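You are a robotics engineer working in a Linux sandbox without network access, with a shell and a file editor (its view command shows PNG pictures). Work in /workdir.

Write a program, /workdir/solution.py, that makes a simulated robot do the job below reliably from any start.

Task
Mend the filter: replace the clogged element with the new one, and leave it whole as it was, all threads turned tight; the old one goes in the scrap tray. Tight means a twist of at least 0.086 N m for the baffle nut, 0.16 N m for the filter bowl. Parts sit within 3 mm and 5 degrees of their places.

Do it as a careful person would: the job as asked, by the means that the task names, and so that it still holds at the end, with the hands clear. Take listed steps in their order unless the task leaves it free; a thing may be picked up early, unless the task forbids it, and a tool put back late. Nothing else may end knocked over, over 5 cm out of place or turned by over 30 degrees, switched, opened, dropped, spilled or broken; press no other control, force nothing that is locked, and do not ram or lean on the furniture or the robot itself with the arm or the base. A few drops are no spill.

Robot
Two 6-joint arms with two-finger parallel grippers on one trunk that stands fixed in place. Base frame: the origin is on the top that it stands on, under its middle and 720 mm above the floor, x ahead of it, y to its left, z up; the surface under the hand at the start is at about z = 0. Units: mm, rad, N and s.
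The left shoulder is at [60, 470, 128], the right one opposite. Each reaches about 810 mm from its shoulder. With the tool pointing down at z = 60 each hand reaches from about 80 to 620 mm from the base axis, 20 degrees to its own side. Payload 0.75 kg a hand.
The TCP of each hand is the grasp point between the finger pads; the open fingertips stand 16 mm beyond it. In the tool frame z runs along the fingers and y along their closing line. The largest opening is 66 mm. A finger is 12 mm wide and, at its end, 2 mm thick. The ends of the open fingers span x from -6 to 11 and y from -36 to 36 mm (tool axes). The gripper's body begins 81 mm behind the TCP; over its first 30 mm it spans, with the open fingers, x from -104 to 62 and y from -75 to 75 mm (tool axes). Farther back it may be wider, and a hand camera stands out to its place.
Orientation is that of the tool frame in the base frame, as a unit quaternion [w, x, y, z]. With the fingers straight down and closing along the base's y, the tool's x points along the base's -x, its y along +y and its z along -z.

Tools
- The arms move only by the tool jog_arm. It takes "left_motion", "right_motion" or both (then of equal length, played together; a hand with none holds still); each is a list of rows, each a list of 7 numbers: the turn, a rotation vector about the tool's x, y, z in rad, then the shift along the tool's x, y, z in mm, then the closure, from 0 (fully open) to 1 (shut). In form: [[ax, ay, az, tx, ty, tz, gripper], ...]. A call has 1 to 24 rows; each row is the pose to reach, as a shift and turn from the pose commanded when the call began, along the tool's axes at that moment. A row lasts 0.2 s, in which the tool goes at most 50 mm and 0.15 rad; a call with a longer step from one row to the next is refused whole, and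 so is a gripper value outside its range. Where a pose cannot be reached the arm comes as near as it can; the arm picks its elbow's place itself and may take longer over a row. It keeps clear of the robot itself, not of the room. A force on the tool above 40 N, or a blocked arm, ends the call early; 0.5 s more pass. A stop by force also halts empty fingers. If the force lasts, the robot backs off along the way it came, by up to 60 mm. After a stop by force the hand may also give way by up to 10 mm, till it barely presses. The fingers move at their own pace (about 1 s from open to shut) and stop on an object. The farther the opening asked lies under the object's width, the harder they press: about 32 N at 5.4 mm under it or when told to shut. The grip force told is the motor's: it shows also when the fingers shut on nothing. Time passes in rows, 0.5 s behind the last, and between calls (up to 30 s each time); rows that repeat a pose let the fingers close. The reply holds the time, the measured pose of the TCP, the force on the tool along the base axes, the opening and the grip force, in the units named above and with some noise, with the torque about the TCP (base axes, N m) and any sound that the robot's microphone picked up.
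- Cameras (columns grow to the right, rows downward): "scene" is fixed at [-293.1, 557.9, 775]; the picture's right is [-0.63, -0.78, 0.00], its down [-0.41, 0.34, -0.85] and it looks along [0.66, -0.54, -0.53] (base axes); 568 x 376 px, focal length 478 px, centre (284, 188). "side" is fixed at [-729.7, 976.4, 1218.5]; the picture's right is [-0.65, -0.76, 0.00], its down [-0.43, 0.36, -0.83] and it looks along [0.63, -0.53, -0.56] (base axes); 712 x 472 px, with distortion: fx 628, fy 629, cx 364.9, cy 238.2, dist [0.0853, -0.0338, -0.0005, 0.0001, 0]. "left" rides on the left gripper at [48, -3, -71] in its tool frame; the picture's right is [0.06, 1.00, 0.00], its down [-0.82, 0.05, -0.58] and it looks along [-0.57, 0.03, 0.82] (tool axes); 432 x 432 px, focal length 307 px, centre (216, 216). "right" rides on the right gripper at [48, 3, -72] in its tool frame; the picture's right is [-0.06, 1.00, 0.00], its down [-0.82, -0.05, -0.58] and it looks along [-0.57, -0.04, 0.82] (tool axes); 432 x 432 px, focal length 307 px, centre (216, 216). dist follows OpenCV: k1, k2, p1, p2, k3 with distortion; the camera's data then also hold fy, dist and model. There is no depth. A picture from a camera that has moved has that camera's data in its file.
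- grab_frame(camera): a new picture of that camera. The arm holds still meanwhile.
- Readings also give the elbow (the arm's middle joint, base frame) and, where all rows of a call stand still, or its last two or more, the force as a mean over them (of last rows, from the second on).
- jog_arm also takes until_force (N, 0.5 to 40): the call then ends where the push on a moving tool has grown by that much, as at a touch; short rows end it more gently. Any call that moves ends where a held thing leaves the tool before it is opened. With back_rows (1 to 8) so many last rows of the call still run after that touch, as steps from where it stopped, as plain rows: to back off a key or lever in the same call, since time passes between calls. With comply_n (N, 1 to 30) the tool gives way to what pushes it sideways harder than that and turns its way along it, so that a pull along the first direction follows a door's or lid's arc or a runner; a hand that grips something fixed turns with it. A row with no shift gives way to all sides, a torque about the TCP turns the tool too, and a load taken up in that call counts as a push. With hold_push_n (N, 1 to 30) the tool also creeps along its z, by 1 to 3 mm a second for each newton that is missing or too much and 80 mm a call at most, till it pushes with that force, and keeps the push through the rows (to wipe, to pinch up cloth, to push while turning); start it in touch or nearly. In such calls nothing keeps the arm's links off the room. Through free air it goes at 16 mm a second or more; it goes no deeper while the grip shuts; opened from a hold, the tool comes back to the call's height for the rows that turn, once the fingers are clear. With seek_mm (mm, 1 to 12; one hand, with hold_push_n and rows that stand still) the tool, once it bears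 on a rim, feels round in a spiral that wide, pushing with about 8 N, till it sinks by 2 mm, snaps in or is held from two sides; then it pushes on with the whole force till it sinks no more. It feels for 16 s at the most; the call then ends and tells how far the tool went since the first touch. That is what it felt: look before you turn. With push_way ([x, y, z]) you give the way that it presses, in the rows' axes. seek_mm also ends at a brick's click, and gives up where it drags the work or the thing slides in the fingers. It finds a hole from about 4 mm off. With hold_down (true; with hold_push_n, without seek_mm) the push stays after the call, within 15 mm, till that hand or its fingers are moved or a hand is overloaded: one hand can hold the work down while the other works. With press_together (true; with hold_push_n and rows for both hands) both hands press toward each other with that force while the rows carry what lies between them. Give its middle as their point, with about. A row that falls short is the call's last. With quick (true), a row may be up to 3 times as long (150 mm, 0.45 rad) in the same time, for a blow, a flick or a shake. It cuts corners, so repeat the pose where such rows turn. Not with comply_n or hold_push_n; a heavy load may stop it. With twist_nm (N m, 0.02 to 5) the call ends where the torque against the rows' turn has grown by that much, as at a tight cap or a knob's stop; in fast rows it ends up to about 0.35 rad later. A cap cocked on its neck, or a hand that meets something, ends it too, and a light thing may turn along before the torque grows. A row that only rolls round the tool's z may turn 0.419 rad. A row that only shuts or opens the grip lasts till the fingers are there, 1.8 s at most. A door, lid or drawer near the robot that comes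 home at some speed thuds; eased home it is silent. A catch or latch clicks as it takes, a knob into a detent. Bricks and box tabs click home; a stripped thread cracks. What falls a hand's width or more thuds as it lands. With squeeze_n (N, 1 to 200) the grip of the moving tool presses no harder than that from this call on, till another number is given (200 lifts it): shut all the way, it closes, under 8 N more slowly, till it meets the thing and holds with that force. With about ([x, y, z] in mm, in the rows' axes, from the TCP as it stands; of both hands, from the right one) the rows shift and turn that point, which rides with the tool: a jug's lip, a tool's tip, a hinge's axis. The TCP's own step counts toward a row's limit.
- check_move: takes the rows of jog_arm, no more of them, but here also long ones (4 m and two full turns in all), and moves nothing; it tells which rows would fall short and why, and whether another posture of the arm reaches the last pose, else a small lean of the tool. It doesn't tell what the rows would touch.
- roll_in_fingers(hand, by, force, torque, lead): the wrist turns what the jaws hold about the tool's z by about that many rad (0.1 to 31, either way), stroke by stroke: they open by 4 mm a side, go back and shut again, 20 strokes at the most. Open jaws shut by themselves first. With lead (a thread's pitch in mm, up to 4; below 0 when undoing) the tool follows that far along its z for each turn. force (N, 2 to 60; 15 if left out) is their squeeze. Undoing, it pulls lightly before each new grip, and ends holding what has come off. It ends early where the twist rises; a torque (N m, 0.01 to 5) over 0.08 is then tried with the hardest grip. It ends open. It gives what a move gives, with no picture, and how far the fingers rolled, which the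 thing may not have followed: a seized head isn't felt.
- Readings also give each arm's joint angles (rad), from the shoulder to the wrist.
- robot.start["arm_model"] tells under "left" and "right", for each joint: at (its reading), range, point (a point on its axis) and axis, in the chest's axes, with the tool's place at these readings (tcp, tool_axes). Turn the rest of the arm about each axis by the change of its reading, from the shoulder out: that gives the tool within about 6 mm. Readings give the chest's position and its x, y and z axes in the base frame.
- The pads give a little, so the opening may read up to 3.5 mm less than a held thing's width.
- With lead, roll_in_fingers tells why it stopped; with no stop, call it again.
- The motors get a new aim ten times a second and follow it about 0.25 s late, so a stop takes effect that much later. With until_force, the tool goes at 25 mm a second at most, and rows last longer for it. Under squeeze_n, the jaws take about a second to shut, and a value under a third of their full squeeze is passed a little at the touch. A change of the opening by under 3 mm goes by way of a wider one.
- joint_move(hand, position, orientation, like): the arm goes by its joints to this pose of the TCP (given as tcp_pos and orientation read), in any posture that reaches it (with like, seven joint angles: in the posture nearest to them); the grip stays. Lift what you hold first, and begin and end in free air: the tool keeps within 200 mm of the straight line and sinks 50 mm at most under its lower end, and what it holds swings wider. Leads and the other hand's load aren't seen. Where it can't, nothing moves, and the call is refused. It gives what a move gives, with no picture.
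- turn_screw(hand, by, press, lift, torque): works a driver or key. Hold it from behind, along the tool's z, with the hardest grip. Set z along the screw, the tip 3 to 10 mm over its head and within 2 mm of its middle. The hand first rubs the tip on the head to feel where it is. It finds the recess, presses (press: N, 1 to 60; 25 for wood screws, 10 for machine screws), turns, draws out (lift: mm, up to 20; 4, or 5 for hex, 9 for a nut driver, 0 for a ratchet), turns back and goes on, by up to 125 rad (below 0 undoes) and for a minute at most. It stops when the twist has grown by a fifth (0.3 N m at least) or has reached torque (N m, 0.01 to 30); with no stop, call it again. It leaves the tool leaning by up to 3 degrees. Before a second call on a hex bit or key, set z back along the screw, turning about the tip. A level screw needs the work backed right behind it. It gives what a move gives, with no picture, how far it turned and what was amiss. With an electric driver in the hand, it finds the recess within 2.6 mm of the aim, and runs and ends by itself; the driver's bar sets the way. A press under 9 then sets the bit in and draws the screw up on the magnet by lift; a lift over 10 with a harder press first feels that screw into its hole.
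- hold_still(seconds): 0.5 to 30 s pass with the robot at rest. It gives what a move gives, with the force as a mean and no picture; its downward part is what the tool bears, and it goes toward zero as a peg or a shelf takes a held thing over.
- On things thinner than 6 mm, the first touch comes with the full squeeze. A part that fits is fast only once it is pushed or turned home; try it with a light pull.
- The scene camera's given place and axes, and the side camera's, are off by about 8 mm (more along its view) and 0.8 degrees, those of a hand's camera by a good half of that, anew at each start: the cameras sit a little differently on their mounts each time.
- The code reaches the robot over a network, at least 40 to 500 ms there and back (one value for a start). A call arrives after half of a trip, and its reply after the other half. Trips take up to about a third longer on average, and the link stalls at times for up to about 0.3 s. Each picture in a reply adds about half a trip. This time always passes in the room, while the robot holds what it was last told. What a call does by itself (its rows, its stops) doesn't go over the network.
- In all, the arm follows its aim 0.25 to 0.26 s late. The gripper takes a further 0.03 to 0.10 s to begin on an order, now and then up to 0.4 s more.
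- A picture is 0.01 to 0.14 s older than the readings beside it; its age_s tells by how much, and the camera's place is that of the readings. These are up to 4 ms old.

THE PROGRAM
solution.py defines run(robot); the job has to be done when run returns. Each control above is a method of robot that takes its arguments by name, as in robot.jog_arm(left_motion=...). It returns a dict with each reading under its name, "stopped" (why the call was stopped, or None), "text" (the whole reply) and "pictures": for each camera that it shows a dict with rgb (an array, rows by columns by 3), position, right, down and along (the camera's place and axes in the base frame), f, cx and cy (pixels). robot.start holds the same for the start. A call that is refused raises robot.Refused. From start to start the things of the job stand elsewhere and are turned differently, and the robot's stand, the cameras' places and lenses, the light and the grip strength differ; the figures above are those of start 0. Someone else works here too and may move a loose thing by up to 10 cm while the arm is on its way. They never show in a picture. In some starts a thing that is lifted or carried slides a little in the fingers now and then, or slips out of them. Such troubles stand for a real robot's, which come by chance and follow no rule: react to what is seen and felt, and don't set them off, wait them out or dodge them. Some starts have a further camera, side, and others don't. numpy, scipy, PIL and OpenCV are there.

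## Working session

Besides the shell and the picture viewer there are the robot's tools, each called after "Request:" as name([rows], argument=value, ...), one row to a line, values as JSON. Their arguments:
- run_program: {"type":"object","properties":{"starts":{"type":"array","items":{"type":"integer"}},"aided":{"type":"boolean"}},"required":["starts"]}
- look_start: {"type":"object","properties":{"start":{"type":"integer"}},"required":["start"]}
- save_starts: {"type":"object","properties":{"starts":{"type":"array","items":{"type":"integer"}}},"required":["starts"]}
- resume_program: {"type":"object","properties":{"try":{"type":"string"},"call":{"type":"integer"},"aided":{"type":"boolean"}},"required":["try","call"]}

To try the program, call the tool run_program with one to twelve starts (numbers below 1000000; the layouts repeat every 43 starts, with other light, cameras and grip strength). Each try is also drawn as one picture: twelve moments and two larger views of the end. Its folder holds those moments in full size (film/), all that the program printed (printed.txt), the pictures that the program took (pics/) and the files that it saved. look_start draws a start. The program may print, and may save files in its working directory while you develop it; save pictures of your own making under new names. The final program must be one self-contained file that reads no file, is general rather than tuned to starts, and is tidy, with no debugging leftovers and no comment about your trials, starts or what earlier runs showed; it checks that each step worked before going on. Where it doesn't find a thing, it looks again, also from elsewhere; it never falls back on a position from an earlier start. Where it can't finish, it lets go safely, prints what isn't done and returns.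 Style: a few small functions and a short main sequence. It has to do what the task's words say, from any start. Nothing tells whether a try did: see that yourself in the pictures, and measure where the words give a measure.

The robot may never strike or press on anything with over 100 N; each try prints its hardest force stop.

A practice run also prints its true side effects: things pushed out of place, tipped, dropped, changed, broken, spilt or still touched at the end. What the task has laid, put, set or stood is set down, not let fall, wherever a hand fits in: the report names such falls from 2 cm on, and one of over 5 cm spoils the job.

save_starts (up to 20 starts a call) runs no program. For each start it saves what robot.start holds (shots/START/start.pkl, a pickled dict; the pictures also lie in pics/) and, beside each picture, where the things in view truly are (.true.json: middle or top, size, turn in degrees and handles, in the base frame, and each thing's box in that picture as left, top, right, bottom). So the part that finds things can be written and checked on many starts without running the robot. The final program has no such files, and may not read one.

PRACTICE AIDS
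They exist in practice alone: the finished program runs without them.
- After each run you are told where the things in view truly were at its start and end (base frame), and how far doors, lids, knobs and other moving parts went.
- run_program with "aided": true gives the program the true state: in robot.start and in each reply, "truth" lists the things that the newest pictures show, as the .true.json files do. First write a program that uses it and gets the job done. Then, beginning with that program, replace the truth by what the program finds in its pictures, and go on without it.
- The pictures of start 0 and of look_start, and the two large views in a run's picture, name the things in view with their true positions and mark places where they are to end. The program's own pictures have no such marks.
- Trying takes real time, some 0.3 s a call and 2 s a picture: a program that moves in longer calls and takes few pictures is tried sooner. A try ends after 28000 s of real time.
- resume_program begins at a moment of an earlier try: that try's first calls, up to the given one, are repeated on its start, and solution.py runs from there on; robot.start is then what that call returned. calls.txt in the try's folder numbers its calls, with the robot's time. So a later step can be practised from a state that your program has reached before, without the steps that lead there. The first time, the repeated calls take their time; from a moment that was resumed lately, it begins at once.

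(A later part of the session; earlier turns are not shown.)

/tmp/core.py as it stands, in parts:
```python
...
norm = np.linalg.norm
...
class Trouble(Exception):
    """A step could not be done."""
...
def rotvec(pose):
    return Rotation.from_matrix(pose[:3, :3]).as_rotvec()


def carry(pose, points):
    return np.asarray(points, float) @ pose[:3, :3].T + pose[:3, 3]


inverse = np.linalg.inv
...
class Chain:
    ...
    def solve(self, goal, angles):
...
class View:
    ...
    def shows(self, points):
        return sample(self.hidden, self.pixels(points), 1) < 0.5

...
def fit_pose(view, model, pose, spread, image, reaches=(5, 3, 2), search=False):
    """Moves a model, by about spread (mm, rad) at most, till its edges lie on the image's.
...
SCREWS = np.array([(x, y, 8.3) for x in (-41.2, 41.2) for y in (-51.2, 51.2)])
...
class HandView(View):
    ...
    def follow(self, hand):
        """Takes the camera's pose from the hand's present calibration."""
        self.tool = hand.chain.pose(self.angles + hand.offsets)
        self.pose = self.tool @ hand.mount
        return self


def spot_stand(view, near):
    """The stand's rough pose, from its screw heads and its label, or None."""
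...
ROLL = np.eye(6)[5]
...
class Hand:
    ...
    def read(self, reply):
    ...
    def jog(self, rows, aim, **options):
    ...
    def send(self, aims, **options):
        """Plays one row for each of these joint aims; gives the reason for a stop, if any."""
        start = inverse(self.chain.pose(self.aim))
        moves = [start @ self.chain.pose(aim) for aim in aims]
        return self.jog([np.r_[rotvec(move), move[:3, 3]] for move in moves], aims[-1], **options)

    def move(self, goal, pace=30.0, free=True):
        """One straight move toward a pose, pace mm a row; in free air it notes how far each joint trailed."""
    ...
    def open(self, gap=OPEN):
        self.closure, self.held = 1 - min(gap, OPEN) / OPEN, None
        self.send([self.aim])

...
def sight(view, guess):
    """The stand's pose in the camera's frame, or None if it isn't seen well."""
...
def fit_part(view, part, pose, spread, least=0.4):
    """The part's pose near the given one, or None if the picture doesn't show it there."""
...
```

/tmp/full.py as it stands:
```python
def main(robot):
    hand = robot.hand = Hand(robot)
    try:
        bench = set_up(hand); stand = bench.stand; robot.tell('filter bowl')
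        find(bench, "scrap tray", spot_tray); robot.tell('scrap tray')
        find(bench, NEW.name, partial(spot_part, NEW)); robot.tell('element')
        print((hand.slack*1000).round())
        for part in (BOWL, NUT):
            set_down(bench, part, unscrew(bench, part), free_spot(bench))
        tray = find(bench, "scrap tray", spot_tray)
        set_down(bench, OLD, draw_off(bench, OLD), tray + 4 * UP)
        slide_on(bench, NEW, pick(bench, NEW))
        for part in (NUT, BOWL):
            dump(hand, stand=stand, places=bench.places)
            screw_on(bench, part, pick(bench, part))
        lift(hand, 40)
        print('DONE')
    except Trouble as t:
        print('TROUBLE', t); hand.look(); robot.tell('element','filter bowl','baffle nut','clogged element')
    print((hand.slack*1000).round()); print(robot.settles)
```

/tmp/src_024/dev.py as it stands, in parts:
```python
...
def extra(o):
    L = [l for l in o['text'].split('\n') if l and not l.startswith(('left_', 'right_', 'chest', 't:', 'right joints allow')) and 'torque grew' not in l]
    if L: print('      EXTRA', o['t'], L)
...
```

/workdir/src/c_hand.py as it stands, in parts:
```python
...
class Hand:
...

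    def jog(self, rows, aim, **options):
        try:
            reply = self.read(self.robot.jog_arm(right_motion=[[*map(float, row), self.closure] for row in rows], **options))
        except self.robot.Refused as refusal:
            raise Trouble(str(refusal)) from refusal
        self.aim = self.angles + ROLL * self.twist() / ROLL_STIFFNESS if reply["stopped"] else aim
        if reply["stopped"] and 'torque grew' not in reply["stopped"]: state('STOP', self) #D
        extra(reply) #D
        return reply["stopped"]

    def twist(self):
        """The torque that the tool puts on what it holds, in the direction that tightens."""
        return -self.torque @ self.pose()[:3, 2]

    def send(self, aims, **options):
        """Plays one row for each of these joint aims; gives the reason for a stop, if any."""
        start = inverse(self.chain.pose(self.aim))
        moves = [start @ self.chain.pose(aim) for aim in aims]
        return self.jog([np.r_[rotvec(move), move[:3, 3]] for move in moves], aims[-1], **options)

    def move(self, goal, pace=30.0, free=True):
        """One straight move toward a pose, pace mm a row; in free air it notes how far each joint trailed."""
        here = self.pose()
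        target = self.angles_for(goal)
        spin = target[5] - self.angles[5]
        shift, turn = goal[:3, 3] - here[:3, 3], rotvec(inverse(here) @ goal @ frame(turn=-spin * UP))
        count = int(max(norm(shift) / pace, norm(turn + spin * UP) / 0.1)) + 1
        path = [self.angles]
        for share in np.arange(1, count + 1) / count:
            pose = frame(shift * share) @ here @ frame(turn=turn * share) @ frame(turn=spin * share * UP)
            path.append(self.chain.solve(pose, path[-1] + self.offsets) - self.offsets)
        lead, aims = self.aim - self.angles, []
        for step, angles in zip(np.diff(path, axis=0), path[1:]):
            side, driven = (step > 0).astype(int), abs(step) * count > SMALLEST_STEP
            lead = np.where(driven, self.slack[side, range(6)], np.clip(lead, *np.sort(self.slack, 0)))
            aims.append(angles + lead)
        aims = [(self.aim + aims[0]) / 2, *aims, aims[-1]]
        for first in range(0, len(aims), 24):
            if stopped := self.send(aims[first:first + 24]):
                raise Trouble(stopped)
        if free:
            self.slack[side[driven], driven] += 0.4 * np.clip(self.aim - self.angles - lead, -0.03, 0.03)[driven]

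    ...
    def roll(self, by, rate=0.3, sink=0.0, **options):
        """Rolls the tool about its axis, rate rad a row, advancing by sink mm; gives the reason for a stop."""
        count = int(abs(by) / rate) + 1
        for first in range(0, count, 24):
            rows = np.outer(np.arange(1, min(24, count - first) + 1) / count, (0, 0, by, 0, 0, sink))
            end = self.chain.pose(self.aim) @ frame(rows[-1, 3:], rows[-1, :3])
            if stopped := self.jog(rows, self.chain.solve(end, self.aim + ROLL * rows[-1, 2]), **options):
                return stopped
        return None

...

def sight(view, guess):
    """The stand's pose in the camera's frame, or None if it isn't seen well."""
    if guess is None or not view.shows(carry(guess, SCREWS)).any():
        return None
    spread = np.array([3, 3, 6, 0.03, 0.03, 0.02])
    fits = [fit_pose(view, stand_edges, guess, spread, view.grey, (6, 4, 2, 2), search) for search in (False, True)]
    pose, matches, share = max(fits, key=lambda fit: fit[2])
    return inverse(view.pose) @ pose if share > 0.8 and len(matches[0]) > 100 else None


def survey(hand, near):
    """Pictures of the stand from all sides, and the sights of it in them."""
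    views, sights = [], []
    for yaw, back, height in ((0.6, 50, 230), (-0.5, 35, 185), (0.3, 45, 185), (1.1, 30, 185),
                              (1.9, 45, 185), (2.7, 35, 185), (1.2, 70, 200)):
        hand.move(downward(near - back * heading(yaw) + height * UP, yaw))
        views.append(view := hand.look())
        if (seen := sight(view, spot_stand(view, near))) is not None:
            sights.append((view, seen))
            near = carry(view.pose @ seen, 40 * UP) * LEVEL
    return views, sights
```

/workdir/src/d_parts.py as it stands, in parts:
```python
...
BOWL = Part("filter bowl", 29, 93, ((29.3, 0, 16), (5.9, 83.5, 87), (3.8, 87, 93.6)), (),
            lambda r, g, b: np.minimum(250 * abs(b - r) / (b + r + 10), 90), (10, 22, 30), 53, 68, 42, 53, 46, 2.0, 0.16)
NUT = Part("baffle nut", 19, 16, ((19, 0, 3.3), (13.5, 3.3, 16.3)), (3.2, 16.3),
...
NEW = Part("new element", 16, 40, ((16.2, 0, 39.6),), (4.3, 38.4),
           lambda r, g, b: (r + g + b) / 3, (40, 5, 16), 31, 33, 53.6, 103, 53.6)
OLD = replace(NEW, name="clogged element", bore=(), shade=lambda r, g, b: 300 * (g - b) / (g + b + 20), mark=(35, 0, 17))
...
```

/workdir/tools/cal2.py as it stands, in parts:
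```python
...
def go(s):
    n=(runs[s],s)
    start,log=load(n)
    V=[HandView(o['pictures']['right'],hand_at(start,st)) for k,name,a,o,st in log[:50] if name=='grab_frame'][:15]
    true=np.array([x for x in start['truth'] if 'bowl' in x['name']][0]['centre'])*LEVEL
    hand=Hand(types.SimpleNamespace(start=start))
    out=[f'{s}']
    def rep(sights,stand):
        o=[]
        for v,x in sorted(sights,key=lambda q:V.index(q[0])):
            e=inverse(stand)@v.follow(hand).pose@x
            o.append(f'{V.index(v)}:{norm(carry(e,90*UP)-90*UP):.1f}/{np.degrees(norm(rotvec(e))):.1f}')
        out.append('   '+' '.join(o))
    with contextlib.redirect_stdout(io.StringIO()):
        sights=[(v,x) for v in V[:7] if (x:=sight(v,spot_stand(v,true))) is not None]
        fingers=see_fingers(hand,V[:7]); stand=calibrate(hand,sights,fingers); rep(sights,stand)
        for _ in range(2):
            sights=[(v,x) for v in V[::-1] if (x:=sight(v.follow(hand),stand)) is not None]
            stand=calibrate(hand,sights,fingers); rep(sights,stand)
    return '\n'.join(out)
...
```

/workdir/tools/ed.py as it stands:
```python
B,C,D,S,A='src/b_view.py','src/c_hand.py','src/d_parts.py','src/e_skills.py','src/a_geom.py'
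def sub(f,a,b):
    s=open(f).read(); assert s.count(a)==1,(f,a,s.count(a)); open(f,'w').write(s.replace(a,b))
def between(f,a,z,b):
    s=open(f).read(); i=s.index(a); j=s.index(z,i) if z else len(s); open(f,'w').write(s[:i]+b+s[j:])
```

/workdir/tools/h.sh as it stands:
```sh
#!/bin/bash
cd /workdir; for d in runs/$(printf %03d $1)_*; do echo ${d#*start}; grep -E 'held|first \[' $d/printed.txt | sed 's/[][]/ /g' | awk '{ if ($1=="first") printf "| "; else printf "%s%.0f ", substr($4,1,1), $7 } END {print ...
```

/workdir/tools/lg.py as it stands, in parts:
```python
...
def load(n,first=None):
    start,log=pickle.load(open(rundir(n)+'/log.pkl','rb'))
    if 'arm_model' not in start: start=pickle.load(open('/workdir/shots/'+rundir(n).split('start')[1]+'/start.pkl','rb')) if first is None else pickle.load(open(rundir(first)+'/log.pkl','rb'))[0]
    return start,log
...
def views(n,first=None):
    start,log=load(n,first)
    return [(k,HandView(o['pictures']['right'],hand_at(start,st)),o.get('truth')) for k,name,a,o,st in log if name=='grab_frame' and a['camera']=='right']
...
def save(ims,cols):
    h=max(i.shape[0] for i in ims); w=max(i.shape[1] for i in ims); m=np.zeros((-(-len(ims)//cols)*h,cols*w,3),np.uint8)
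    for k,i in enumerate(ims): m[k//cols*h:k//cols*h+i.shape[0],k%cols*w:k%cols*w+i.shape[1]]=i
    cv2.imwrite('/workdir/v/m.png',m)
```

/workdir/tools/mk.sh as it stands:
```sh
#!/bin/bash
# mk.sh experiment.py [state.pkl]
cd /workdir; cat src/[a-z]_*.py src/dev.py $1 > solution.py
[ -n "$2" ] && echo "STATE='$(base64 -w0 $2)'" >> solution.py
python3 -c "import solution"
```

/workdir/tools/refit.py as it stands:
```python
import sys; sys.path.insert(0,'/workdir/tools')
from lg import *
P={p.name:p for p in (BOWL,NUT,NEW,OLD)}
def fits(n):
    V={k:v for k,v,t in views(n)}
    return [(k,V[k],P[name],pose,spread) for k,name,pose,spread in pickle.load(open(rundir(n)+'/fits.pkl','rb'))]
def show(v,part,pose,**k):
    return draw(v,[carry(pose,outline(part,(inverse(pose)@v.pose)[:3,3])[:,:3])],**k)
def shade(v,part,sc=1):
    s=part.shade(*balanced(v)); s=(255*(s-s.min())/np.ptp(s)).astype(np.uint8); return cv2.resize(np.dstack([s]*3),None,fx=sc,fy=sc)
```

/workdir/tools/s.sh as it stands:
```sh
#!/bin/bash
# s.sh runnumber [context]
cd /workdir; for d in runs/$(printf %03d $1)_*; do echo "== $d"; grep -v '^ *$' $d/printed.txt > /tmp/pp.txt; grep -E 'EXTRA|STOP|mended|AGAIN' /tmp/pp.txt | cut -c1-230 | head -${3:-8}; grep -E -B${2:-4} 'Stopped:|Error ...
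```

```bash
cd /workdir && python3 - <<'E'
import sys; sys.path.insert(0,'tools')
from ed import *
between(C,'def sight(','def survey','''def sight(view, guess, doubt):
    """The stand's pose in the camera's frame, or None if it isn't seen well within doubt rad of the guess."""
    if guess is None or not view.shows(carry(guess, SCREWS)).any():
        return None
    spread = np.r_[3, 3, 6, [doubt / 4] * 3]
    fits = [fit_pose(view, stand_edges, guess, spread, view.grey, (6, 4, 2, 2), search) for search in (False, True)]
    for pose, matches, share in sorted(fits, key=lambda fit: -fit[2]):
        if share > 0.75 and len(matches[0]) > 100 and norm(rotvec(inverse(guess) @ pose)) < doubt:
            return inverse(view.pose) @ pose
    return None


''')
sub(C,'sight(view, spot_stand(view, near))','sight(view, spot_stand(view, near), 0.14)')
sub(S,'''    for _ in range(2):
        sights = [(view, seen) for view in views[::-1] if (seen := sight(view.follow(hand), stand)) is not None]''','''    for doubt in (0.04, 0.015):
        sights = [(view, seen) for view in views[::-1] if (seen := sight(view.follow(hand), stand, doubt)) is not None]''')
for f in ('tools/cal.py','tools/cal2.py'):
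    s=open(f).read().replace('spot_stand(v,true))','spot_stand(v,true),0.14)').replace('for _ in range(2)','for doubt in (0.04,0.015)').replace('sight(v.follow(hand),stand)','sight(v.follow(hand),stand,doubt)'); open(f,'w').write(s)
E
time OMP_NUM_THREADS=1 python3 tools/cal.py 12
```

```text
0 Trouble("the fingers were not made out in the hand's pictures")
  1  3 2.54 -25.7 |  4 2.25 -26.2 | 11 2.78 -18.2  old 10 2.02  -1.2 18s
  2  6 1.01   0.6 |  9 1.36   1.8 |  9 1.26   1.7  old 10 1.95   1.7 15s
  3  6 0.92   3.7 | 10 0.96   4.9 | 10 0.93   5.1  old 10 0.99   4.9 13s
  4  6 0.74  -4.0 |  9 1.62  -3.9 |  9 1.03  -4.1  old  9 1.86  -3.8 12s
  5  1 0.00  -7.0 |  9 1.84  -7.2 |  9 1.70  -7.3  old  9 1.41  -6.7 12s
  6  7 2.19  -2.8 |  9 1.55  -2.6 |  9 1.16  -2.7  old  8 1.18  -1.9 13s
  7  6 0.87   3.6 |  9 1.23   3.0 |  9 0.96   3.0  old  9 1.27   3.0 11s
  8  6 1.05  -2.2 | 10 1.17  -1.6 | 10 1.10  -1.6  old 10 1.16  -1.6 13s
  9  6 1.00   2.3 | 10 1.80   4.6 | 10 1.26   4.5  old 10 1.93   4.6 12s
 10  6 0.90  -4.9 | 10 1.56  -2.1 | 10 1.03  -2.1  old 10 1.59  -2.4 11s
 11  6 1.21   1.8 | 10 1.73  -0.2 | 10 1.32   1.6  old 10 1.98   0.0 12s
 12  6 1.13  -1.6 | 10 1.33   0.1 | 10 1.14   0.4  old 10 1.86   0.4 12s
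 13  6 1.04  -0.2 | 10 1.57  -0.7 |  9 1.14  -0.2  old 10 1.92  -0.5 11s
 14  6 2.23   2.2 | 10 1.37   4.2 | 10 1.31   4.0  old 10 1.38   4.0 12s
 15  6 1.28   0.8 | 10 1.36   1.6 | 10 1.25   1.6  old 10 1.44   1.7 14s
 16  7 1.28   3.4 | 11 1.21   1.7 | 11 1.09   1.5  old  9 1.95   1.8 14s
 17  6 1.34  -2.9 | 10 1.44  -0.4 | 10 1.32  -0.3  old 10 1.46  -0.4 17s
 18  7 0.99   0.8 |  9 1.15   2.1 |  9 1.09   2.1  old  9 1.17   2.1 16s
 19  5 0.69  -0.6 |  9 1.41  -0.6 |  9 0.88  -0.3  old  9 1.75  -0.4 14s
 20  6 1.07  -0.3 | 10 1.30   1.5 | 10 1.17   1.5  old 10 1.87   1.4 13s
 21  6 0.90  -1.6 |  9 1.00  -0.8 |  9 0.94  -0.8  old  9 1.00  -0.9 13s
 22  6 1.07  -2.2 | 10 1.15  -0.4 | 10 1.03  -0.3  old 10 1.16  -0.4 13s
 23  6 2.17   4.9 |  9 1.20   4.9 |  9 1.12   4.9  old  9 1.20   4.8 13s
 24  6 1.42  -1.3 |  8 1.49   0.8 |  8 1.20   0.6  old  9 2.16   0.9 14s
 25  6 1.04   0.1 |  9 1.67   0.5 |  9 1.20   0.6  old  9 1.93   0.9 14s
 26  5 0.84   8.2 | 10 1.29   7.8 | 10 1.19   7.9  old 10 1.27   7.9 14s
 27  6 1.11  -1.9 |  9 1.05  -0.6 |  9 0.96  -0.6  old  9 1.11  -0.8 13s
 28  5 0.79  -1.2 | 10 1.24   0.5 | 10 1.21   0.6  old 10 1.30   0.2 13s
 29  7 1.51  -6.3 | 10 1.20  -3.6 | 10 1.18  -3.5  old 10 1.27  -3.7 14s
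 30  6 2.11   3.5 | 10 0.92   3.2 | 10 0.86   3.2  old  4 0.67   4.5 10s
 31  7 2.02  -0.6 | 10 1.07  -1.1 | 10 1.04  -1.1  old 10 1.69  -1.2 15s
 32  6 1.26  -5.5 | 10 1.39  -5.3 | 10 1.30  -5.2  old 10 1.39  -5.3 14s
 33  6 0.92   1.4 |  9 1.04   1.6 |  9 1.00   1.7  old  9 1.05   1.6 14s
 34  6 1.13  -0.7 | 10 1.62  -0.3 | 10 1.35  -0.4  old 10 1.62  -0.3 10s
 35  6 1.32   3.4 |  9 1.32   3.3 |  9 1.22   3.5  old  9 1.98   3.0 11s
 36  6 1.04   0.2 | 10 1.79   3.6 |  9 1.13   3.9  old 10 2.00   3.5 11s
 37  5 0.80   7.5 | 10 1.12   7.8 | 10 1.06   7.9  old 10 1.13   7.8 11s
 38  6 0.99  -1.6 | 11 1.54   0.8 | 11 1.12   0.8  old 11 1.84   0.7 10s
 39  6 0.98   2.8 | 10 1.31   3.5 | 10 1.06   3.5  old  6 2.35   1.9 12s
 40  6 2.09   1.2 | 10 0.90   2.5 | 10 0.85   2.5  old 10 0.89   2.5 10s
real	4m24.126s
user	8m20.256s
sys	0m21.201s
```

```bash
cd /workdir && grep -h calib runs/*_start1/printed.txt runs/*_start5/printed.txt | cut -c1-150; sed -i 's/,0\.14)/,0.3)/' tools/cal.py tools/cal2.py; sed -i 's/near), 0.14)/near), 0.3)/' src/c_hand.py; sed -i 's/for doubt in (0.04,0.015)/for doubt in (0.1,0.04,0.015)/' tools/cal.py tools/cal2.py; time OMP_NUM_THREADS=1 python3 tools/cal2.py 1 5 39 30 14 40
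```

```text
calib 0.9 [ 0.4  -0.95  2.15 -8.03 -1.28  1.28] [ 42.37   5.18 -73.61] [297.7  -89.27  -0.64] -1.93 [13.1  12.03  4.96 13.09 23.24  2.02] 0.57
calib 6 [ 0.11  0.79 -0.34 -8.14 -0.19  1.54] [ 42.73   4.91 -73.46] [302.92 -84.23   0.01] -2.5 [1.84 0.86 0.84 0.54 0.78 1.04] 0.44
calib 10 [-0.    0.92 -0.59 -8.05 -0.1   1.32] [ 42.76   4.98 -73.43] [303.63 -83.62   0.13] -2.42 [2.72 2.42 1.15 1.99 2.23 1.04] 0.43
calib 1.0 [ 0.35  0.51  0.06 -7.46  1.57 -4.44] [ 53.16   2.42 -78.51] [243.76 -29.27   0.05] -0.61 [13.13  9.94  3.8  14.89 25.02  1.88] 0.47
calib 6 [ 0.03  0.42 -0.1  -4.94  2.21 -5.19] [ 52.41   0.96 -79.01] [230.   -28.88   0.01] 0.11 [3.96 4.16 3.38 4.18 4.99 2.42] 0.43
calib 5 [ 0.05  0.43  0.31 -7.58  1.6  -2.97] [ 53.22   1.73 -78.66] [246.06 -32.6   -0.06] -2.11 [2.41 0.86 1.06 1.47 2.19 0.85] 0.35
calib 7 [ 0.07  0.57  0.01 -7.65  1.88 -3.62] [ 53.42   1.58 -78.38] [246.53 -31.72   0.11] -1.49 [3.44 3.03 1.94 2.77 3.81 1.31] 0.29
calib 9 [ 0.01  0.47  0.19 -7.64  1.75 -3.09] [ 53.22   1.63 -78.66] [246.86 -32.87   0.09] -2.09 [1.87 1.85 1.14 1.59 0.64 0.85] 0.37
1
   0:0.4/0.1 1:0.5/0.2 4:0.2/0.2 5:0.7/0.1 6:0.4/0.2
   0:0.6/0.1 1:1.2/0.2 3:0.8/0.3 4:0.5/0.2 5:0.9/0.1 6:0.3/0.2 7:0.7/0.1 8:0.4/0.1 9:1.0/0.3 10:7.0/5.1 11:0.6/0.2 13:1.0/0.4 14:0.8/0.1
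   0:0.7/0.1 1:1.4/0.1 3:0.7/0.3 4:0.6/0.2 5:0.9/0.1 6:0.2/0.2 7:0.6/0.1 8:0.3/0.1 9:0.9/0.3 10:4.0/2.2 11:0.5/0.2 13:0.6/0.4 14:0.8/0.1
   0:0.6/0.1 1:1.2/0.1 3:0.7/0.2 4:0.5/0.2 5:0.9/0.1 6:0.2/0.2 7:0.6/0.1 8:0.3/0.1 9:0.9/0.3 11:0.5/0.2 13:0.9/0.2 14:0.8/0.1
5
   0:0.8/0.1 1:0.3/0.3 2:0.2/0.1 3:0.5/0.2 4:0.5/0.1 6:0.9/0.1
   0:0.5/0.1 1:0.4/0.2 2:0.3/0.1 3:0.7/0.2 4:1.0/0.1 5:2.9/1.1 6:0.5/0.1 8:2.0/0.4 9:1.0/0.4
   0:0.5/0.1 1:0.3/0.2 2:0.3/0.1 3:0.7/0.2 4:1.0/0.1 5:2.8/1.0 6:0.5/0.1 8:2.0/0.3 9:1.0/0.4
   0:0.5/0.1 1:0.3/0.1 2:0.3/0.1 3:0.8/0.2 4:0.9/0.1 5:2.6/0.8 6:0.6/0.1 8:2.0/0.1 9:0.8/0.2
39
   0:0.4/0.1 1:0.3/0.2 2:0.1/0.1 3:0.3/0.3 4:0.4/0.1 6:0.3/0.1
   0:0.2/0.1 1:0.6/0.2 2:0.1/0.1 3:0.1/0.3 4:0.5/0.1 5:4.5/2.9 6:0.3/0.2 8:2.3/0.3 9:0.6/0.1 10:0.2/0.2
   0:0.2/0.1 1:0.5/0.2 2:0.1/0.1 3:0.2/0.3 4:0.4/0.1 5:1.1/0.6 6:0.3/0.2 8:2.4/0.2 9:0.7/0.1 10:0.2/0.1
   0:0.2/0.1 1:0.5/0.2 2:0.1/0.0 3:0.2/0.2 4:0.3/0.1 5:0.6/0.2 6:0.3/0.1 8:2.2/0.1 9:0.7/0.1 10:0.2/0.1
30
   0:0.3/0.2 1:0.2/0.0 2:0.1/0.2 3:0.4/0.2 4:0.4/0.1 6:0.2/0.1
   0:0.3/0.2 1:0.3/0.1 2:0.2/0.2 3:0.3/0.2 4:0.4/0.1 5:0.2/0.1 6:0.1/0.1 8:1.6/0.1 9:0.2/0.2 10:0.5/0.2
   0:0.4/0.2 1:0.3/0.1 2:0.2/0.2 3:0.3/0.2 4:0.4/0.1 5:0.2/0.1 6:0.1/0.1 8:1.6/0.1 9:0.2/0.2 10:0.4/0.2
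   0:0.3/0.2 1:0.3/0.1 2:0.1/0.1 3:0.2/0.1 4:0.4/0.1 5:0.2/0.1 6:0.1/0.1 8:1.6/0.1 9:0.2/0.2 10:0.4/0.2
14
   0:0.8/0.2 1:0.2/0.3 2:0.3/0.1 3:0.3/0.1 4:6.3/3.6 6:0.3/0.3
   0:0.8/0.3 1:0.7/0.2 2:0.5/0.2 3:0.2/0.3 4:0.9/0.3 5:0.9/0.1 6:0.5/0.2 8:2.7/0.4 9:0.8/0.2 10:2.1/0.4
   0:0.8/0.2 1:0.7/0.2 2:0.4/0.2 3:0.3/0.2 4:0.9/0.3 5:0.9/0.1 6:0.5/0.2 8:2.9/0.2 9:0.8/0.2 10:1.9/0.3
   0:0.8/0.2 1:0.7/0.2 2:0.5/0.2 3:0.3/0.2 4:0.7/0.2 5:0.9/0.1 6:0.5/0.2 8:2.7/0.2 9:0.7/0.2 10:1.9/0.2
40
   0:0.5/0.1 1:0.3/0.0 2:0.4/0.0 3:0.2/0.1 4:5.8/4.0 6:0.3/0.1
   0:0.3/0.1 1:0.4/0.1 2:0.4/0.0 3:0.2/0.1 4:0.1/0.1 5:0.2/0.1 6:0.3/0.0 8:1.4/0.2 9:0.6/0.1 10:0.4/0.2
   0:0.3/0.1 1:0.4/0.1 2:0.4/0.0 3:0.2/0.1 4:0.1/0.1 5:0.3/0.1 6:0.2/0.0 8:1.4/0.2 9:0.6/0.1 10:0.4/0.1
   0:0.3/0.1 1:0.4/0.0 2:0.4/0.0 3:0.3/0.1 4:0.1/0.1 5:0.3/0.1 6:0.2/0.0 8:1.3/0.1 9:0.6/0.1 10:0.4/0.1
real	0m53.069s
user	1m39.524s
sys	0m4.745s
```

```bash
cd /workdir && sed -i 's/for doubt in (0.04, 0.015)/for doubt in (0.1, 0.04, 0.015)/' src/e_skills.py; for s in 024_start30 024_start36 021_start28; do echo == $s; grep -v '^ *$' runs/$s/printed.txt | grep -v EXTRA | grep -B9 -A6 -m1 AGAIN | cut -c1-220; done; tools/h.sh 24; tools/h.sh 21
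```

```text
== 024_start30
      fit 376 filter bowl 0.95 [ 136.52 -194.2     1.19] [-0.32 -0.88]
found filter bowl [ 136.52 -194.2     1.19]
wrist -2.85 0 14
      fit 382 filter bowl 0.81 [ 135.78 -195.29    0.86] [0.52 0.73]
[386] picked [ 1.1  0.7 68.4] tilt [ 0.1 -0.2] roll -2.859 gap 52.4 F [-2.9 -9.1 -0.5] T [ 0.2  -0.1   0.03] lead [ 1. 10. -7.  5. -1.  3.]  668.4
      fit 388 filter bowl 0.7 [ 137.03 -194.26    0.93] [0.6  0.64]
first [ 0.18 -0.27 68.45] [0.74 0.43]
      fit 393 filter bowl 0.18 [ 270.66 -112.14  116.31] [4.4  2.35]
      TRUE filter bowl [270.0, -131.0, 154.0] yaw 160.0 tilt 36 [93.0, 215.0]
AGAIN 393 the filter bowl is not in the hand
spot [ 135. -195.    0.] [ 48. 107. 234.  85. 220. 100.  92.  53.  35.  38. 115. 154.]
wrist -2.85 0 14
      fit 397 filter bowl 0.15 [ 129.55 -197.15   17.52] [4.03 2.25]
      TRUE filter bowl [131.0, -217.0, 54.0] yaw 175.0 tilt 36 [-7.0, 116.0]
Stopped: the filter bowl is not in the hand. Not done: screw the bowl tight.
[3, 1, 0, 1, 1, 0, 1, 1, 0, 1, 0, 1, 0, 1, 0, 1, 1, 0, 2, 2, 5, 0, 0, 3, 0, 2, 1, 2, 1, 1, 0, 1, 2, 0, 3]
== 024_start36
      TRUE baffle nut [283.0, -70.0, 102.0] yaw -2.0 tilt 0 [94.0, 110.0]
      fit 384 filter bowl 0.98 [ 192.75 -197.63   -0.23] [-0.76 -0.91]
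found filter bowl [ 192.75 -197.63   -0.23]
wrist -2.85 0 14
      fit 391 filter bowl 0.84 [ 192.03 -198.75    0.76] [0.18 0.59]
[394] picked [-0.5 -0.6 67. ] tilt [ 0.  -0.5] roll -2.849 gap 52.2 F [0.8 0.2 4.4] T [0.08 0.18 0.01] lead [ 1. 18. -1.  7.  2.  2.]  673.1
      fit 396 filter bowl 0.65 [ 192.43 -199.32    0.37] [0.04 0.87]
first [ 1.04  0.27 67.43] [ 0.35 -0.17]
[398] STOP [ 188.6 -201.1  194.6] tilt [0.2 0.3] roll -2.847 gap 0.0 F [-0.5  1.7  4.5] T [-0.34  0.06 -0.05] lead [ 0.  0.  0.  0.  0. -4.] stopped in row 10 (right hand): the held thing left the tool; the commanded pos
AGAIN 398 stopped in row 10 (right hand): the held thing left the tool; the commanded pose is now the measured one
      fit 409 filter bowl 0.09 [289.19 -68.91  46.14] [ 0.03 -0.42]
      TRUE filter bowl [118.0, -135.0, 28.0] yaw -132.0 tilt 92 [-14.0, 71.0]
      fit 415 filter bowl 0.5 [ 137.15 -149.43    3.21] [-0.14  0.07]
AGAIN 446 the filter bowl was not found
      fit 453 filter bowl 0.09 [288.68 -68.71  49.26] [ 0.81 -0.61]
      TRUE filter bowl [118.0, -135.0, 28.0] yaw -132.0 tilt 92 [-14.0, 71.0]
== 021_start28
28	b68 b67 b67 n22 n22 n22 e33 e33 e32 | e31 e31 e31 | n22 n22 n23 | b67 b68 b68 
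29	b68 b73 b73 n22 n22 n22 e32 e32 e32 | e31 e31 e31 | n23 n24 n24 | b73 b73 b74 
30	b67 b67 b67 n23 n22 n21 e33 e33 e32 | e32 e32 e32 | n22 n24 n24 | 
31	b66 b66 b65 n21 n20 n20 e30 e30 e30 | e33 e33 e33 | n23 n23 n23 | b67 b68 b68 
32	b66 b66 b66 n22 n21 n21 e34 e34 e33 | e33 e33 e33 | n24 n24 n24 | b67 b69 b69 b69 b69 b69 
33	b68 b67 b67 n21 n21 n21 e33 e33 e32 | e32 e31 e31 | n21 n21 n21 | b68 b69 b69 
34	b68 b67 b66 n21 n21 n21 e31 e31 e31 | e33 e33 e33 | n22 n22 n22 | b67 b68 b68 b68 b68 b68 
35	b67 b67 b66 n22 n22 n22 e31 e31 e30 | e30 e30 e30 | n23 n23 n23 | b67 b68 b67 b66 b66 b65 
36	b67 b67 b67 n21 n21 n21 e35 e34 e34 | e32 e32 e32 | n23 n23 n23 | -0 i0 i0 
37	b67 b67 b66 n22 n22 n22 e34 e33 e33 | e31 e31 e31 | n24 n24 n24 | b67 b69 b69 
38	--0 i0 i0 b66 b65 b65 n22 n22 n21 e32 e32 e31 | e32 e32 e32 | n22 n22 n22 | b66 b67 b67 
39	
15	b68 b68 b68 n21 n21 n21 e32 e34 e33 | e32 e32 e32 | n22 n21 n22 | b68 b69 b69 
17	b66 b65 b65 n21 n21 n20 e34 e34 e33 | e33 e33 e33 | n21 n21 n21 | b67 b68 b68 
18	b67 b67 b67 n23 n22 n22 e35 e34 e34 | e32 e32 e32 | n22 n22 n22 | b71 b72 b72 
19	b66 b66 b66 n21 n21 n20 e31 e30 e30 | e33 e33 e33 | n22 n22 n23 | b67 b68 b68 
20	b67 b67 b66 n23 n23 n22 e33 e32 e32 | e31 e31 e31 | n24 n24 n24 n24 n24 n24 | b67 b68 b68 
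21	b66 b66 b66 n22 n22 n21 e34 e33 e33 | e32 e32 e32 | n22 n22 n22 | b67 b68 b68 
22	b68 b68 b68 n22 n22 n22 e31 e30 e30 | e34 e34 e34 | n22 n22 n22 | b66 b68 b68 
24	b66 b66 b66 n23 n23 n23 e31 e31 e31 | e33 e33 e34 | n21 n21 n21 | b67 b68 b69 
25	b66 b66 b66 n23 n23 n23 e31 e32 e32 | e32 e32 e32 | n21 n21 n21 | b68 b69 b69 
26	b66 b66 b65 n22 n25 n24 e32 e32 e32 | e33 e33 e33 | n22 n21 n22 | b72 b74 b74 
27	b68 b69 b69 n23 n23 n23 e32 e32 e31 | e32 e32 e32 | n22 n22 n22 | b68 b69 b69 
28	b71 b70 b70 n23 n25 n25 e33 e33 e32 | e31 e31 e31 | n24 n24 n24 | -0 i0 r0 
```

```bash
cd /workdir && python3 - <<'E'
import sys; sys.path.insert(0,'tools')
from ed import *
sub(D,'53, 68, 42, 53, 46','53, 45, 42, 53, 46')
sub(D,'31, 33, 53.6','31, 25, 53.6')
sub(C,'''        extra(reply) #D
        return reply["stopped"]
''','''        extra(reply) #D
        if reply["stopped"] and "torque" not in reply["stopped"]:
            raise Trouble(reply["stopped"])
        return bool(reply["stopped"])
''')
sub(C,'''    def jog(self, rows, aim, **options):
''','''    def jog(self, rows, aim, **options):
        """Plays rows that end at this joint aim; tells whether a rise in the twist ended them early."""
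''')
sub(C,'''    def send(self, aims, **options):
        """Plays one row for each of these joint aims; gives the reason for a stop, if any."""''','''    def send(self, aims):
        """Plays one row for each of these joint aims."""''')
sub(C,'''        return self.jog([np.r_[rotvec(move), move[:3, 3]] for move in moves], aims[-1], **options)''','''        self.jog([np.r_[rotvec(move), move[:3, 3]] for move in moves], aims[-1])''')
sub(C,'''            if stopped := self.send(aims[first:first + 24]):
                raise Trouble(stopped)
''','''            self.send(aims[first:first + 24])
''')
sub(C,'advancing by sink mm; gives the reason for a stop."""','advancing by sink mm; tells whether it stiffened."""')
sub(C,'''            if stopped := self.jog(rows, self.chain.solve(end, self.aim + ROLL * rows[-1, 2]), **options):
                return stopped
        return None''','''            if self.jog(rows, self.chain.solve(end, self.aim + ROLL * rows[-1, 2]), **options):
                return True
        return False''')
E
tools/mk.sh tools/full.py; python3 - <<'E'
import pickle,glob,collections,re
c=collections.Counter()
for f in glob.glob('/workdir/runs/0*/calls.txt')[:1]: print(open(f).read()[:600])
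for f in glob.glob('/workdir/runs/024_start3[1-3]/log.pkl'):
    for k,n,a,o,st in pickle.load(open(f,'rb'))[1]:
        if o.get('stopped'): c[re.sub(r'[\d.]+','#',o['stopped'])]+=1
print(c)
E
```

```text
1 4.4 s jog_arm
2 5.3 s jog_arm
3 5.4 s grab_frame
4 8.9 s jog_arm
5 9.9 s jog_arm
6 9.9 s grab_frame
7 12.9 s jog_arm
8 13.9 s jog_arm
9 13.9 s grab_frame
10 17.1 s jog_arm
11 18.0 s jog_arm
12 18.1 s grab_frame
13 21.0 s jog_arm
14 22.0 s jog_arm
15 22.0 s grab_frame
16 25.1 s jog_arm
17 26.1 s jog_arm
18 26.1 s grab_frame
19 30.6 s jog_arm
20 31.6 s jog_arm
21 31.6 s grab_frame
22 36.4 s jog_arm
23 37.4 s jog_arm
24 37.5 s grab_frame
25 40.5 s jog_arm
26 41.5 s jog_arm
27 41.5 s grab_frame
28 44.0 s jog_arm
29 45.0 s jog_arm
30 45.0 s grab_frame
31 47.5 s jog_arm
32 48.4 s jog_arm
33 48.5 s
Counter({'stopped in row # (right hand): the torque grew by the amount asked; the commanded pose is now the measured one': 6})
```

Request:
run_program(starts=[36,30], aided=true)

```text
start 36: the program ran to its end; ended at 807 s after 473 calls; force stops 0; side effects: none; picture: runs/025_start36/film.png
truly, at the start (base frame, mm): element middle [174.0, -32.0, 20.0], turned -54.0 degrees; baffle nut middle [283.0, -70.0, 102.0], turned -90.0 degrees; filter bowl middle [283.0, -70.0, 89.0], turned -90.0 degrees; clogged element middle [283.0, -70.0, 74.0], turned -90.0 degrees; scrap tray top [328.0, -340.0, 4.0], turned -90.0 degrees; finished rotor middle [318.0, 490.0, 95.0], turned -90.0 degrees; steel hub middle [458.0, 571.0, 28.0], turned -90.0 degrees; scrap tray middle [328.0, -340.0, 10.0], turned -90.0 degrees; moulded carrier middle [428.0, 320.0, 24.0], turned -90.0 degrees; leaflet middle [632.0, 530.0, 133.0], turned -90.0 degrees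; aluminium sleeve middle [283.0, 320.0, 21.0], turned -90.0 degrees; yellow tray middle [308.0, 680.0, 10.0], turned -90.0 degrees
truly, at the end (base frame, mm): element middle [283.0, -70.0, 74.0], turned -11.0 degrees; baffle nut middle [283.0, -70.0, 102.0], turned 6.0 degrees; filter bowl middle [283.0, -70.0, 89.0], turned 156.0 degrees; clogged element middle [332.0, -338.0, 24.0], turned -126.0 degrees; scrap tray top [328.0, -340.0, 4.0], turned -90.0 degrees; finished rotor middle [318.0, 490.0, 95.0], turned -90.0 degrees; steel hub middle [458.0, 571.0, 28.0], turned -90.0 degrees; leaflet middle [532.0, 28.0, 133.0], turned -81.0 degrees; moulded carrier middle [428.0, 320.0, 24.0], turned -90.0 degrees; leaflet middle [632.0, 530.0, 133.0], turned -90.0 degrees; aluminium sleeve middle [283.0, 320.0, 21.0], turned -90.0 degrees; scrap tray middle [328.0, -340.0, 10.0], turned -90.0 degrees; yellow tray middle [308.0, 680.0, 10.0], turned -90.0 degrees

start 30: the program ran to its end; ended at 807 s after 465 calls; force stops 0; side effects: none; picture: runs/025_start30/film.png
truly, at the start (base frame, mm): element middle [216.0, -34.0, 20.0], turned 54.0 degrees; baffle nut middle [283.0, -120.0, 102.0], turned -90.0 degrees; filter bowl middle [283.0, -120.0, 89.0], turned -90.0 degrees; clogged element middle [283.0, -120.0, 74.0], turned -90.0 degrees; scrap tray top [359.0, -293.0, 4.0], turned 12.0 degrees; finished rotor middle [318.0, 440.0, 95.0], turned -90.0 degrees; scrap tray middle [359.0, -293.0, 10.0], turned 12.0 degrees; steel hub middle [458.0, 521.0, 28.0], turned -90.0 degrees; yellow tray middle [308.0, 630.0, 10.0], turned -90.0 degrees; aluminium sleeve middle [283.0, 270.0, 21.0], turned -90.0 degrees; moulded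 carrier middle [428.0, 270.0, 24.0], turned -90.0 degrees; leaflet middle [632.0, 480.0, 133.0], turned -90.0 degrees; leaflet middle [606.0, -184.0, 133.0], turned -98.0 degrees
truly, at the end (base frame, mm): element middle [284.0, -120.0, 74.0], turned -1.0 degrees; baffle nut middle [283.0, -120.0, 102.0], turned 16.0 degrees; filter bowl middle [283.0, -120.0, 89.0], turned 150.0 degrees; clogged element middle [361.0, -291.0, 24.0], turned -117.0 degrees; scrap tray top [359.0, -293.0, 4.0], turned 12.0 degrees; finished rotor middle [318.0, 440.0, 95.0], turned -90.0 degrees; scrap tray middle [359.0, -293.0, 10.0], turned 12.0 degrees; steel hub middle [458.0, 521.0, 28.0], turned -90.0 degrees; leaflet middle [606.0, -184.0, 133.0], turned -98.0 degrees; yellow tray middle [308.0, 630.0, 10.0], turned -90.0 degrees; aluminium sleeve middle [283.0, 270.0, 21.0], turned -90.0 degrees; moulded carrier middle [428.0, 270.0, 24.0], turned -90.0 degrees; leaflet middle [632.0, 480.0, 133.0], turned -90.0 degrees
```

```bash
cd /workdir && tools/h.sh 25; tools/s.sh 25; for s in 025_start30 025_start36; do echo == $s; grep -E 'fit .*(bowl|element)|TRUE (filter|el|clog)|held (f|c|new)' runs/$s/printed.txt | cut -c1-120; done
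```

```text
30	b46 b46 b45 n22 n21 n21 e24 e24 e24 | e22 e22 e22 | n22 n22 n22 | b53 b53 b53 
36	b44 b48 b48 n22 n25 n25 e25 e25 e25 | e27 e27 e26 | n24 n24 n24 | b48 b49 b49 
== runs/025_start30
The filter is mended.
== runs/025_start36
The filter is mended.
== 025_start30
      fit 24 new element 0.56 [ 507.6  -306.08    0.23] [0.02 0.03]
      fit 27 new element 0.99 [204.94 -25.9    0.14] [ 0.01 -0.  ]
      fit 54 new element 0.98 [205.   -25.91  -0.42] [ 0.01 -0.05]
      fit 59 filter bowl 0.82 [ 274.91 -110.98   43.13] [-0.78 -0.77]
      TRUE filter bowl [283.0, -120.0, 89.0] yaw -90.0 tilt 0 [42.0, 135.0]
      fit 81 filter bowl 0.52 [ 274.14 -112.    124.77] [1.04 1.26]
      TRUE filter bowl [283.0, -120.0, 171.0] yaw 165.0 tilt 0 [124.0, 218.0]
[81] held filter bowl [-0.4   0.02 45.85] [1.37 0.02] 52.4
      fit 85 filter bowl 0.54 [ 194.84 -254.85   22.66] [-0.22 -0.17]
      TRUE filter bowl [199.0, -263.0, 69.0] yaw 164.0 tilt 1 [21.0, 116.0]
[85] held filter bowl [-0.27  0.11 45.81] [1.38 0.06] 52.4
      fit 96 filter bowl 0.55 [ 195.93 -254.26    0.57] [0.98 0.66]
      TRUE filter bowl [201.0, -262.0, 47.0] yaw 164.0 tilt 0 [0.0, 93.0]
[96] held filter bowl [-1.3  -0.13 45.46] [3.2  0.34] 52.4
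      fit 178 clogged element 0.88 [ 274.65 -110.72   53.14] [-0.06  0.06]
      TRUE clogged element [283.0, -120.0, 74.0] yaw -90.0 tilt 0 [54.0, 94.0]
      fit 189 clogged element 0.95 [ 274.73 -110.76  125.82] [-0.17 -0.97]
      TRUE clogged element [283.0, -120.0, 145.0] yaw -90.0 tilt 0 [125.0, 165.0]
[189] held clogged element [-0.56  0.01 24.23] [ 1.11 -0.39] 31.2
      fit 193 clogged element 0.98 [ 358.01 -282.15   27.77] [-0.05  0.28]
      TRUE clogged element [362.0, -293.0, 47.0] yaw -117.0 tilt 1 [27.0, 68.0]
[193] held clogged element [-0.48 -0.12 24.34] [0.67 0.1 ] 31.2
      fit 204 clogged element 0.85 [ 357.25 -280.55    4.51] [-0.32 -0.68]
      TRUE clogged element [361.0, -291.0, 24.0] yaw -117.0 tilt 0 [4.0, 44.0]
[204] held clogged element [-0.45 -0.12 23.85] [0.9  0.06] 31.2
      fit 212 clogged element 1.0 [ 357.9  -280.64    3.07] [ 0.01 -0.03]
      fit 218 new element 0.98 [204.94 -25.95  -0.49] [ 0.04 -0.04]
      fit 223 new element 0.92 [204.96 -26.04  -0.28] [-0.01 -0.05]
      fit 227 new element 0.78 [204.76 -26.02   0.29] [-0.01  0.09]
      fit 232 new element 0.76 [ 272.9  -110.73  122.62] [0.33 0.3 ]
      TRUE element [282.0, -119.0, 142.0] yaw -1.0 tilt 0 [122.0, 162.0]
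[232] held new element [-1.24 -0.07 22.48] [0.17 0.04] 31.2
      fit 237 new element 0.81 [ 274.4  -111.13  109.94] [-0.05  0.05]
      TRUE element [283.0, -120.0, 129.0] yaw -1.0 tilt 0 [109.0, 149.0]
[237] held new element [-1.25 -0.12 22.47] [0.16 0.22] 31.2
      fit 263 new element 0.74 [ 274.82 -111.06   54.4 ] [0.35 0.05]
      TRUE element [284.0, -120.0, 74.0] yaw -1.0 tilt 0 [54.0, 94.0]
[263] held new element [-1.13 -0.08 22.44] [-0.32 -0.12] 31.2
      fit 270 new element 0.89 [ 274.93 -111.18   53.77] [0.14 0.02]
      TRUE element [284.0, -120.0, 74.0] yaw -1.0 tilt 0 [54.0, 94.0]
      fit 372 filter bowl 0.95 [ 197.53 -254.25    0.33] [-0.64 -0.69]
      fit 378 filter bowl 0.88 [ 196.5  -255.03    1.47] [0.63 0.52]
      fit 382 filter bowl 0.54 [ 196.64 -254.93    0.32] [1.01 0.74]
      fit 387 filter bowl 0.57 [ 275.54 -110.08  115.88] [-1.51 -1.37]
      TRUE filter bowl [282.0, -120.0, 162.0] yaw 166.0 tilt 4 [113.0, 211.0]
[387] held filter bowl [ 0.52  0.16 53.13] [-0.93  0.01] 52.4
      fit 394 filter bowl 0.59 [ 274.73 -111.02   59.57] [0.08 0.01]
      TRUE filter bowl [283.0, -120.0, 106.0] yaw 165.0 tilt 1 [59.0, 154.0]
[394] held filter bowl [ 0.75  0.36 53.24] [-1.2  -0.15] 52.4
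      fit 407 filter bowl 0.59 [ 274.52 -111.29   46.23] [0.62 0.76]
      TRUE filter bowl [283.0, -120.0, 93.0] yaw 165.0 tilt 0 [46.0, 139.0]
[407] held filter bowl [ 0.03  0.45 53.37] [ 0.12 -0.36] 52.4
      fit 463 filter bowl 0.83 [ 274.99 -110.85   42.79] [-0.72 -0.78]
      TRUE filter bowl [283.0, -120.0, 89.0] yaw 150.0 tilt 0 [42.0, 135.0]
== 025_start36
      fit 27 new element 0.92 [179.95 -30.55   0.63] [ 0.01 -0.06]
      fit 51 new element 0.96 [180.56 -32.14  -0.05] [-0.17 -0.07]
      fit 57 filter bowl 0.79 [289.83 -69.73  43.24] [-0.86 -1.01]
      TRUE filter bowl [283.0, -70.0, 89.0] yaw -90.0 tilt 0 [42.0, 135.0]
      fit 83 filter bowl 0.57 [288.83 -72.7  123.17] [1.9  2.57]
      TRUE filter bowl [285.0, -71.0, 169.0] yaw 169.0 tilt 1 [122.0, 216.0]
[83] held filter bowl [-1.91  0.11 43.79] [ 2.46 -0.26] 52.2
      fit 87 filter bowl 0.59 [ 156.55 -165.97   18.08] [-0.99 -1.71]
      TRUE filter bowl [150.0, -168.0, 64.0] yaw -177.0 tilt 4 [15.0, 113.0]
[87] held filter bowl [-1.08  0.11 47.9 ] [ 0.31 -0.11] 52.2
      fit 98 filter bowl 0.62 [ 156.83 -163.14   -0.62] [-0.08  0.38]
      TRUE filter bowl [150.0, -163.0, 47.0] yaw -177.0 tilt 0 [0.0, 93.0]
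[98] held filter bowl [-1.14  0.4  48.19] [ 1.24 -0.39] 52.2
      fit 177 clogged element 0.8 [289.49 -69.41  50.59] [-0.02  0.63]
      TRUE clogged element [283.0, -70.0, 74.0] yaw -90.0 tilt 0 [54.0, 94.0]
      fit 189 clogged element 0.8 [289.83 -68.52 128.45] [-0.59  0.28]
      TRUE clogged element [284.0, -68.0, 149.0] yaw -90.0 tilt 0 [129.0, 169.0]
[189] held clogged element [ 0.18 -0.39 25.29] [-0.32  0.59] 30.8
      fit 193 clogged element 0.88 [ 336.17 -339.79   29.09] [ 0.34 -0.25]
      TRUE clogged element [330.0, -339.0, 49.0] yaw -125.0 tilt 1 [28.0, 69.0]
[193] held clogged element [ 0.33 -0.2  25.03] [-0.71  0.46] 30.8
      fit 203 clogged element 0.92 [ 337.67 -338.21    4.59] [-0.   -0.28]
      TRUE clogged element [331.0, -338.0, 24.0] yaw -125.0 tilt 0 [4.0, 44.0]
[203] held clogged element [ 0.41 -0.11 24.72] [-0.89  0.27] 30.8
      fit 211 clogged element 0.92 [ 339.28 -337.15   -0.22] [-0.03  0.11]
      fit 217 new element 0.96 [181.07 -31.61  -0.11] [-0.23 -0.05]
      fit 224 new element 0.96 [180.68 -32.18  -0.03] [-0.35 -0.05]
      fit 229 new element 0.91 [180.48 -31.57   0.82] [-0.14 -0.15]
      fit 234 new element 0.88 [289.85 -70.62 123.73] [0.94 3.18]
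      TRUE element [284.0, -69.0, 143.0] yaw -11.0 tilt 3 [122.0, 164.0]
[234] held new element [-0.11 -0.18 26.55] [-2.84  0.22] 29.9
      fit 238 new element 0.84 [289.16 -71.04 111.41] [0.1  0.03]
      TRUE element [284.0, -70.0, 130.0] yaw -11.0 tilt 1 [110.0, 151.0]
[238] held new element [-0.09 -0.19 26.56] [-2.88  0.28] 29.9
      fit 264 new element 0.75 [289.41 -70.27  55.06] [ 0.3  -0.05]
      TRUE element [283.0, -69.0, 74.0] yaw -11.0 tilt 0 [54.0, 94.0]
[264] held new element [ 0.01 -0.08 26.44] [-3.05  0.12] 30.0
      fit 271 new element 0.8 [289.57 -70.2   54.64] [-0.31  0.12]
      TRUE element [283.0, -70.0, 74.0] yaw -11.0 tilt 0 [54.0, 94.0]
      fit 385 filter bowl 0.99 [ 157.05 -162.06   -0.32] [-0.61 -0.85]
      fit 391 filter bowl 0.83 [ 156.52 -163.01    0.13] [0.09 0.72]
      fit 395 filter bowl 0.54 [ 156.88 -163.13   -0.32] [0.01 0.58]
      fit 400 filter bowl 0.57 [286.55 -68.72 117.95] [ 0.96 -0.29]
      TRUE filter bowl [281.0, -69.0, 164.0] yaw 171.0 tilt 2 [116.0, 211.0]
[400] held filter bowl [-1.09  0.11 48.39] [ 0.88 -0.07] 52.2
      fit 404 filter bowl 0.54 [290.03 -68.94  59.51] [-0.98 -1.08]
      TRUE filter bowl [283.0, -70.0, 106.0] yaw 171.0 tilt 2 [58.0, 154.0]
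[404] held filter bowl [ 0.07  0.21 49.28] [-0.75 -0.21] 52.2
      fit 417 filter bowl 0.55 [289.22 -70.47  46.15] [0.2  0.43]
      TRUE filter bowl [283.0, -70.0, 93.0] yaw 171.0 tilt 0 [46.0, 139.0]
[417] held filter bowl [ 0.09  0.16 49.18] [-0.53 -0.28] 52.2
      fit 471 filter bowl 0.79 [289.85 -69.71  43.43] [-0.86 -1.11]
      TRUE filter bowl [283.0, -70.0, 89.0] yaw 156.0 tilt 0 [42.0, 135.0]
```

```bash
cd /workdir && cat > /tmp/a.py <<'E'
import sys; sys.path.insert(0,'tools')
from refit import *
ims=[]
for n,ks in (((25,30),(96,387)),((25,36),(87,417))):
  for k,v,part,pose,spread in fits(n):
    if k in ks:
        p=fit_part(v,part,pose,spread,0); ims.append(show(v,part,p,sc=2))
save(ims,2)
E
python3 /tmp/a.py
```

```text
      fit 0 filter bowl 0.55 [ 195.93 -254.26    0.57] [0.98 0.66]
      fit 0 filter bowl 0.57 [ 275.54 -110.08  115.88] [-1.51 -1.37]
      fit 0 filter bowl 0.59 [ 156.55 -165.97   18.08] [-0.99 -1.71]
      fit 0 filter bowl 0.55 [289.22 -70.47  46.15] [0.2  0.43]
```

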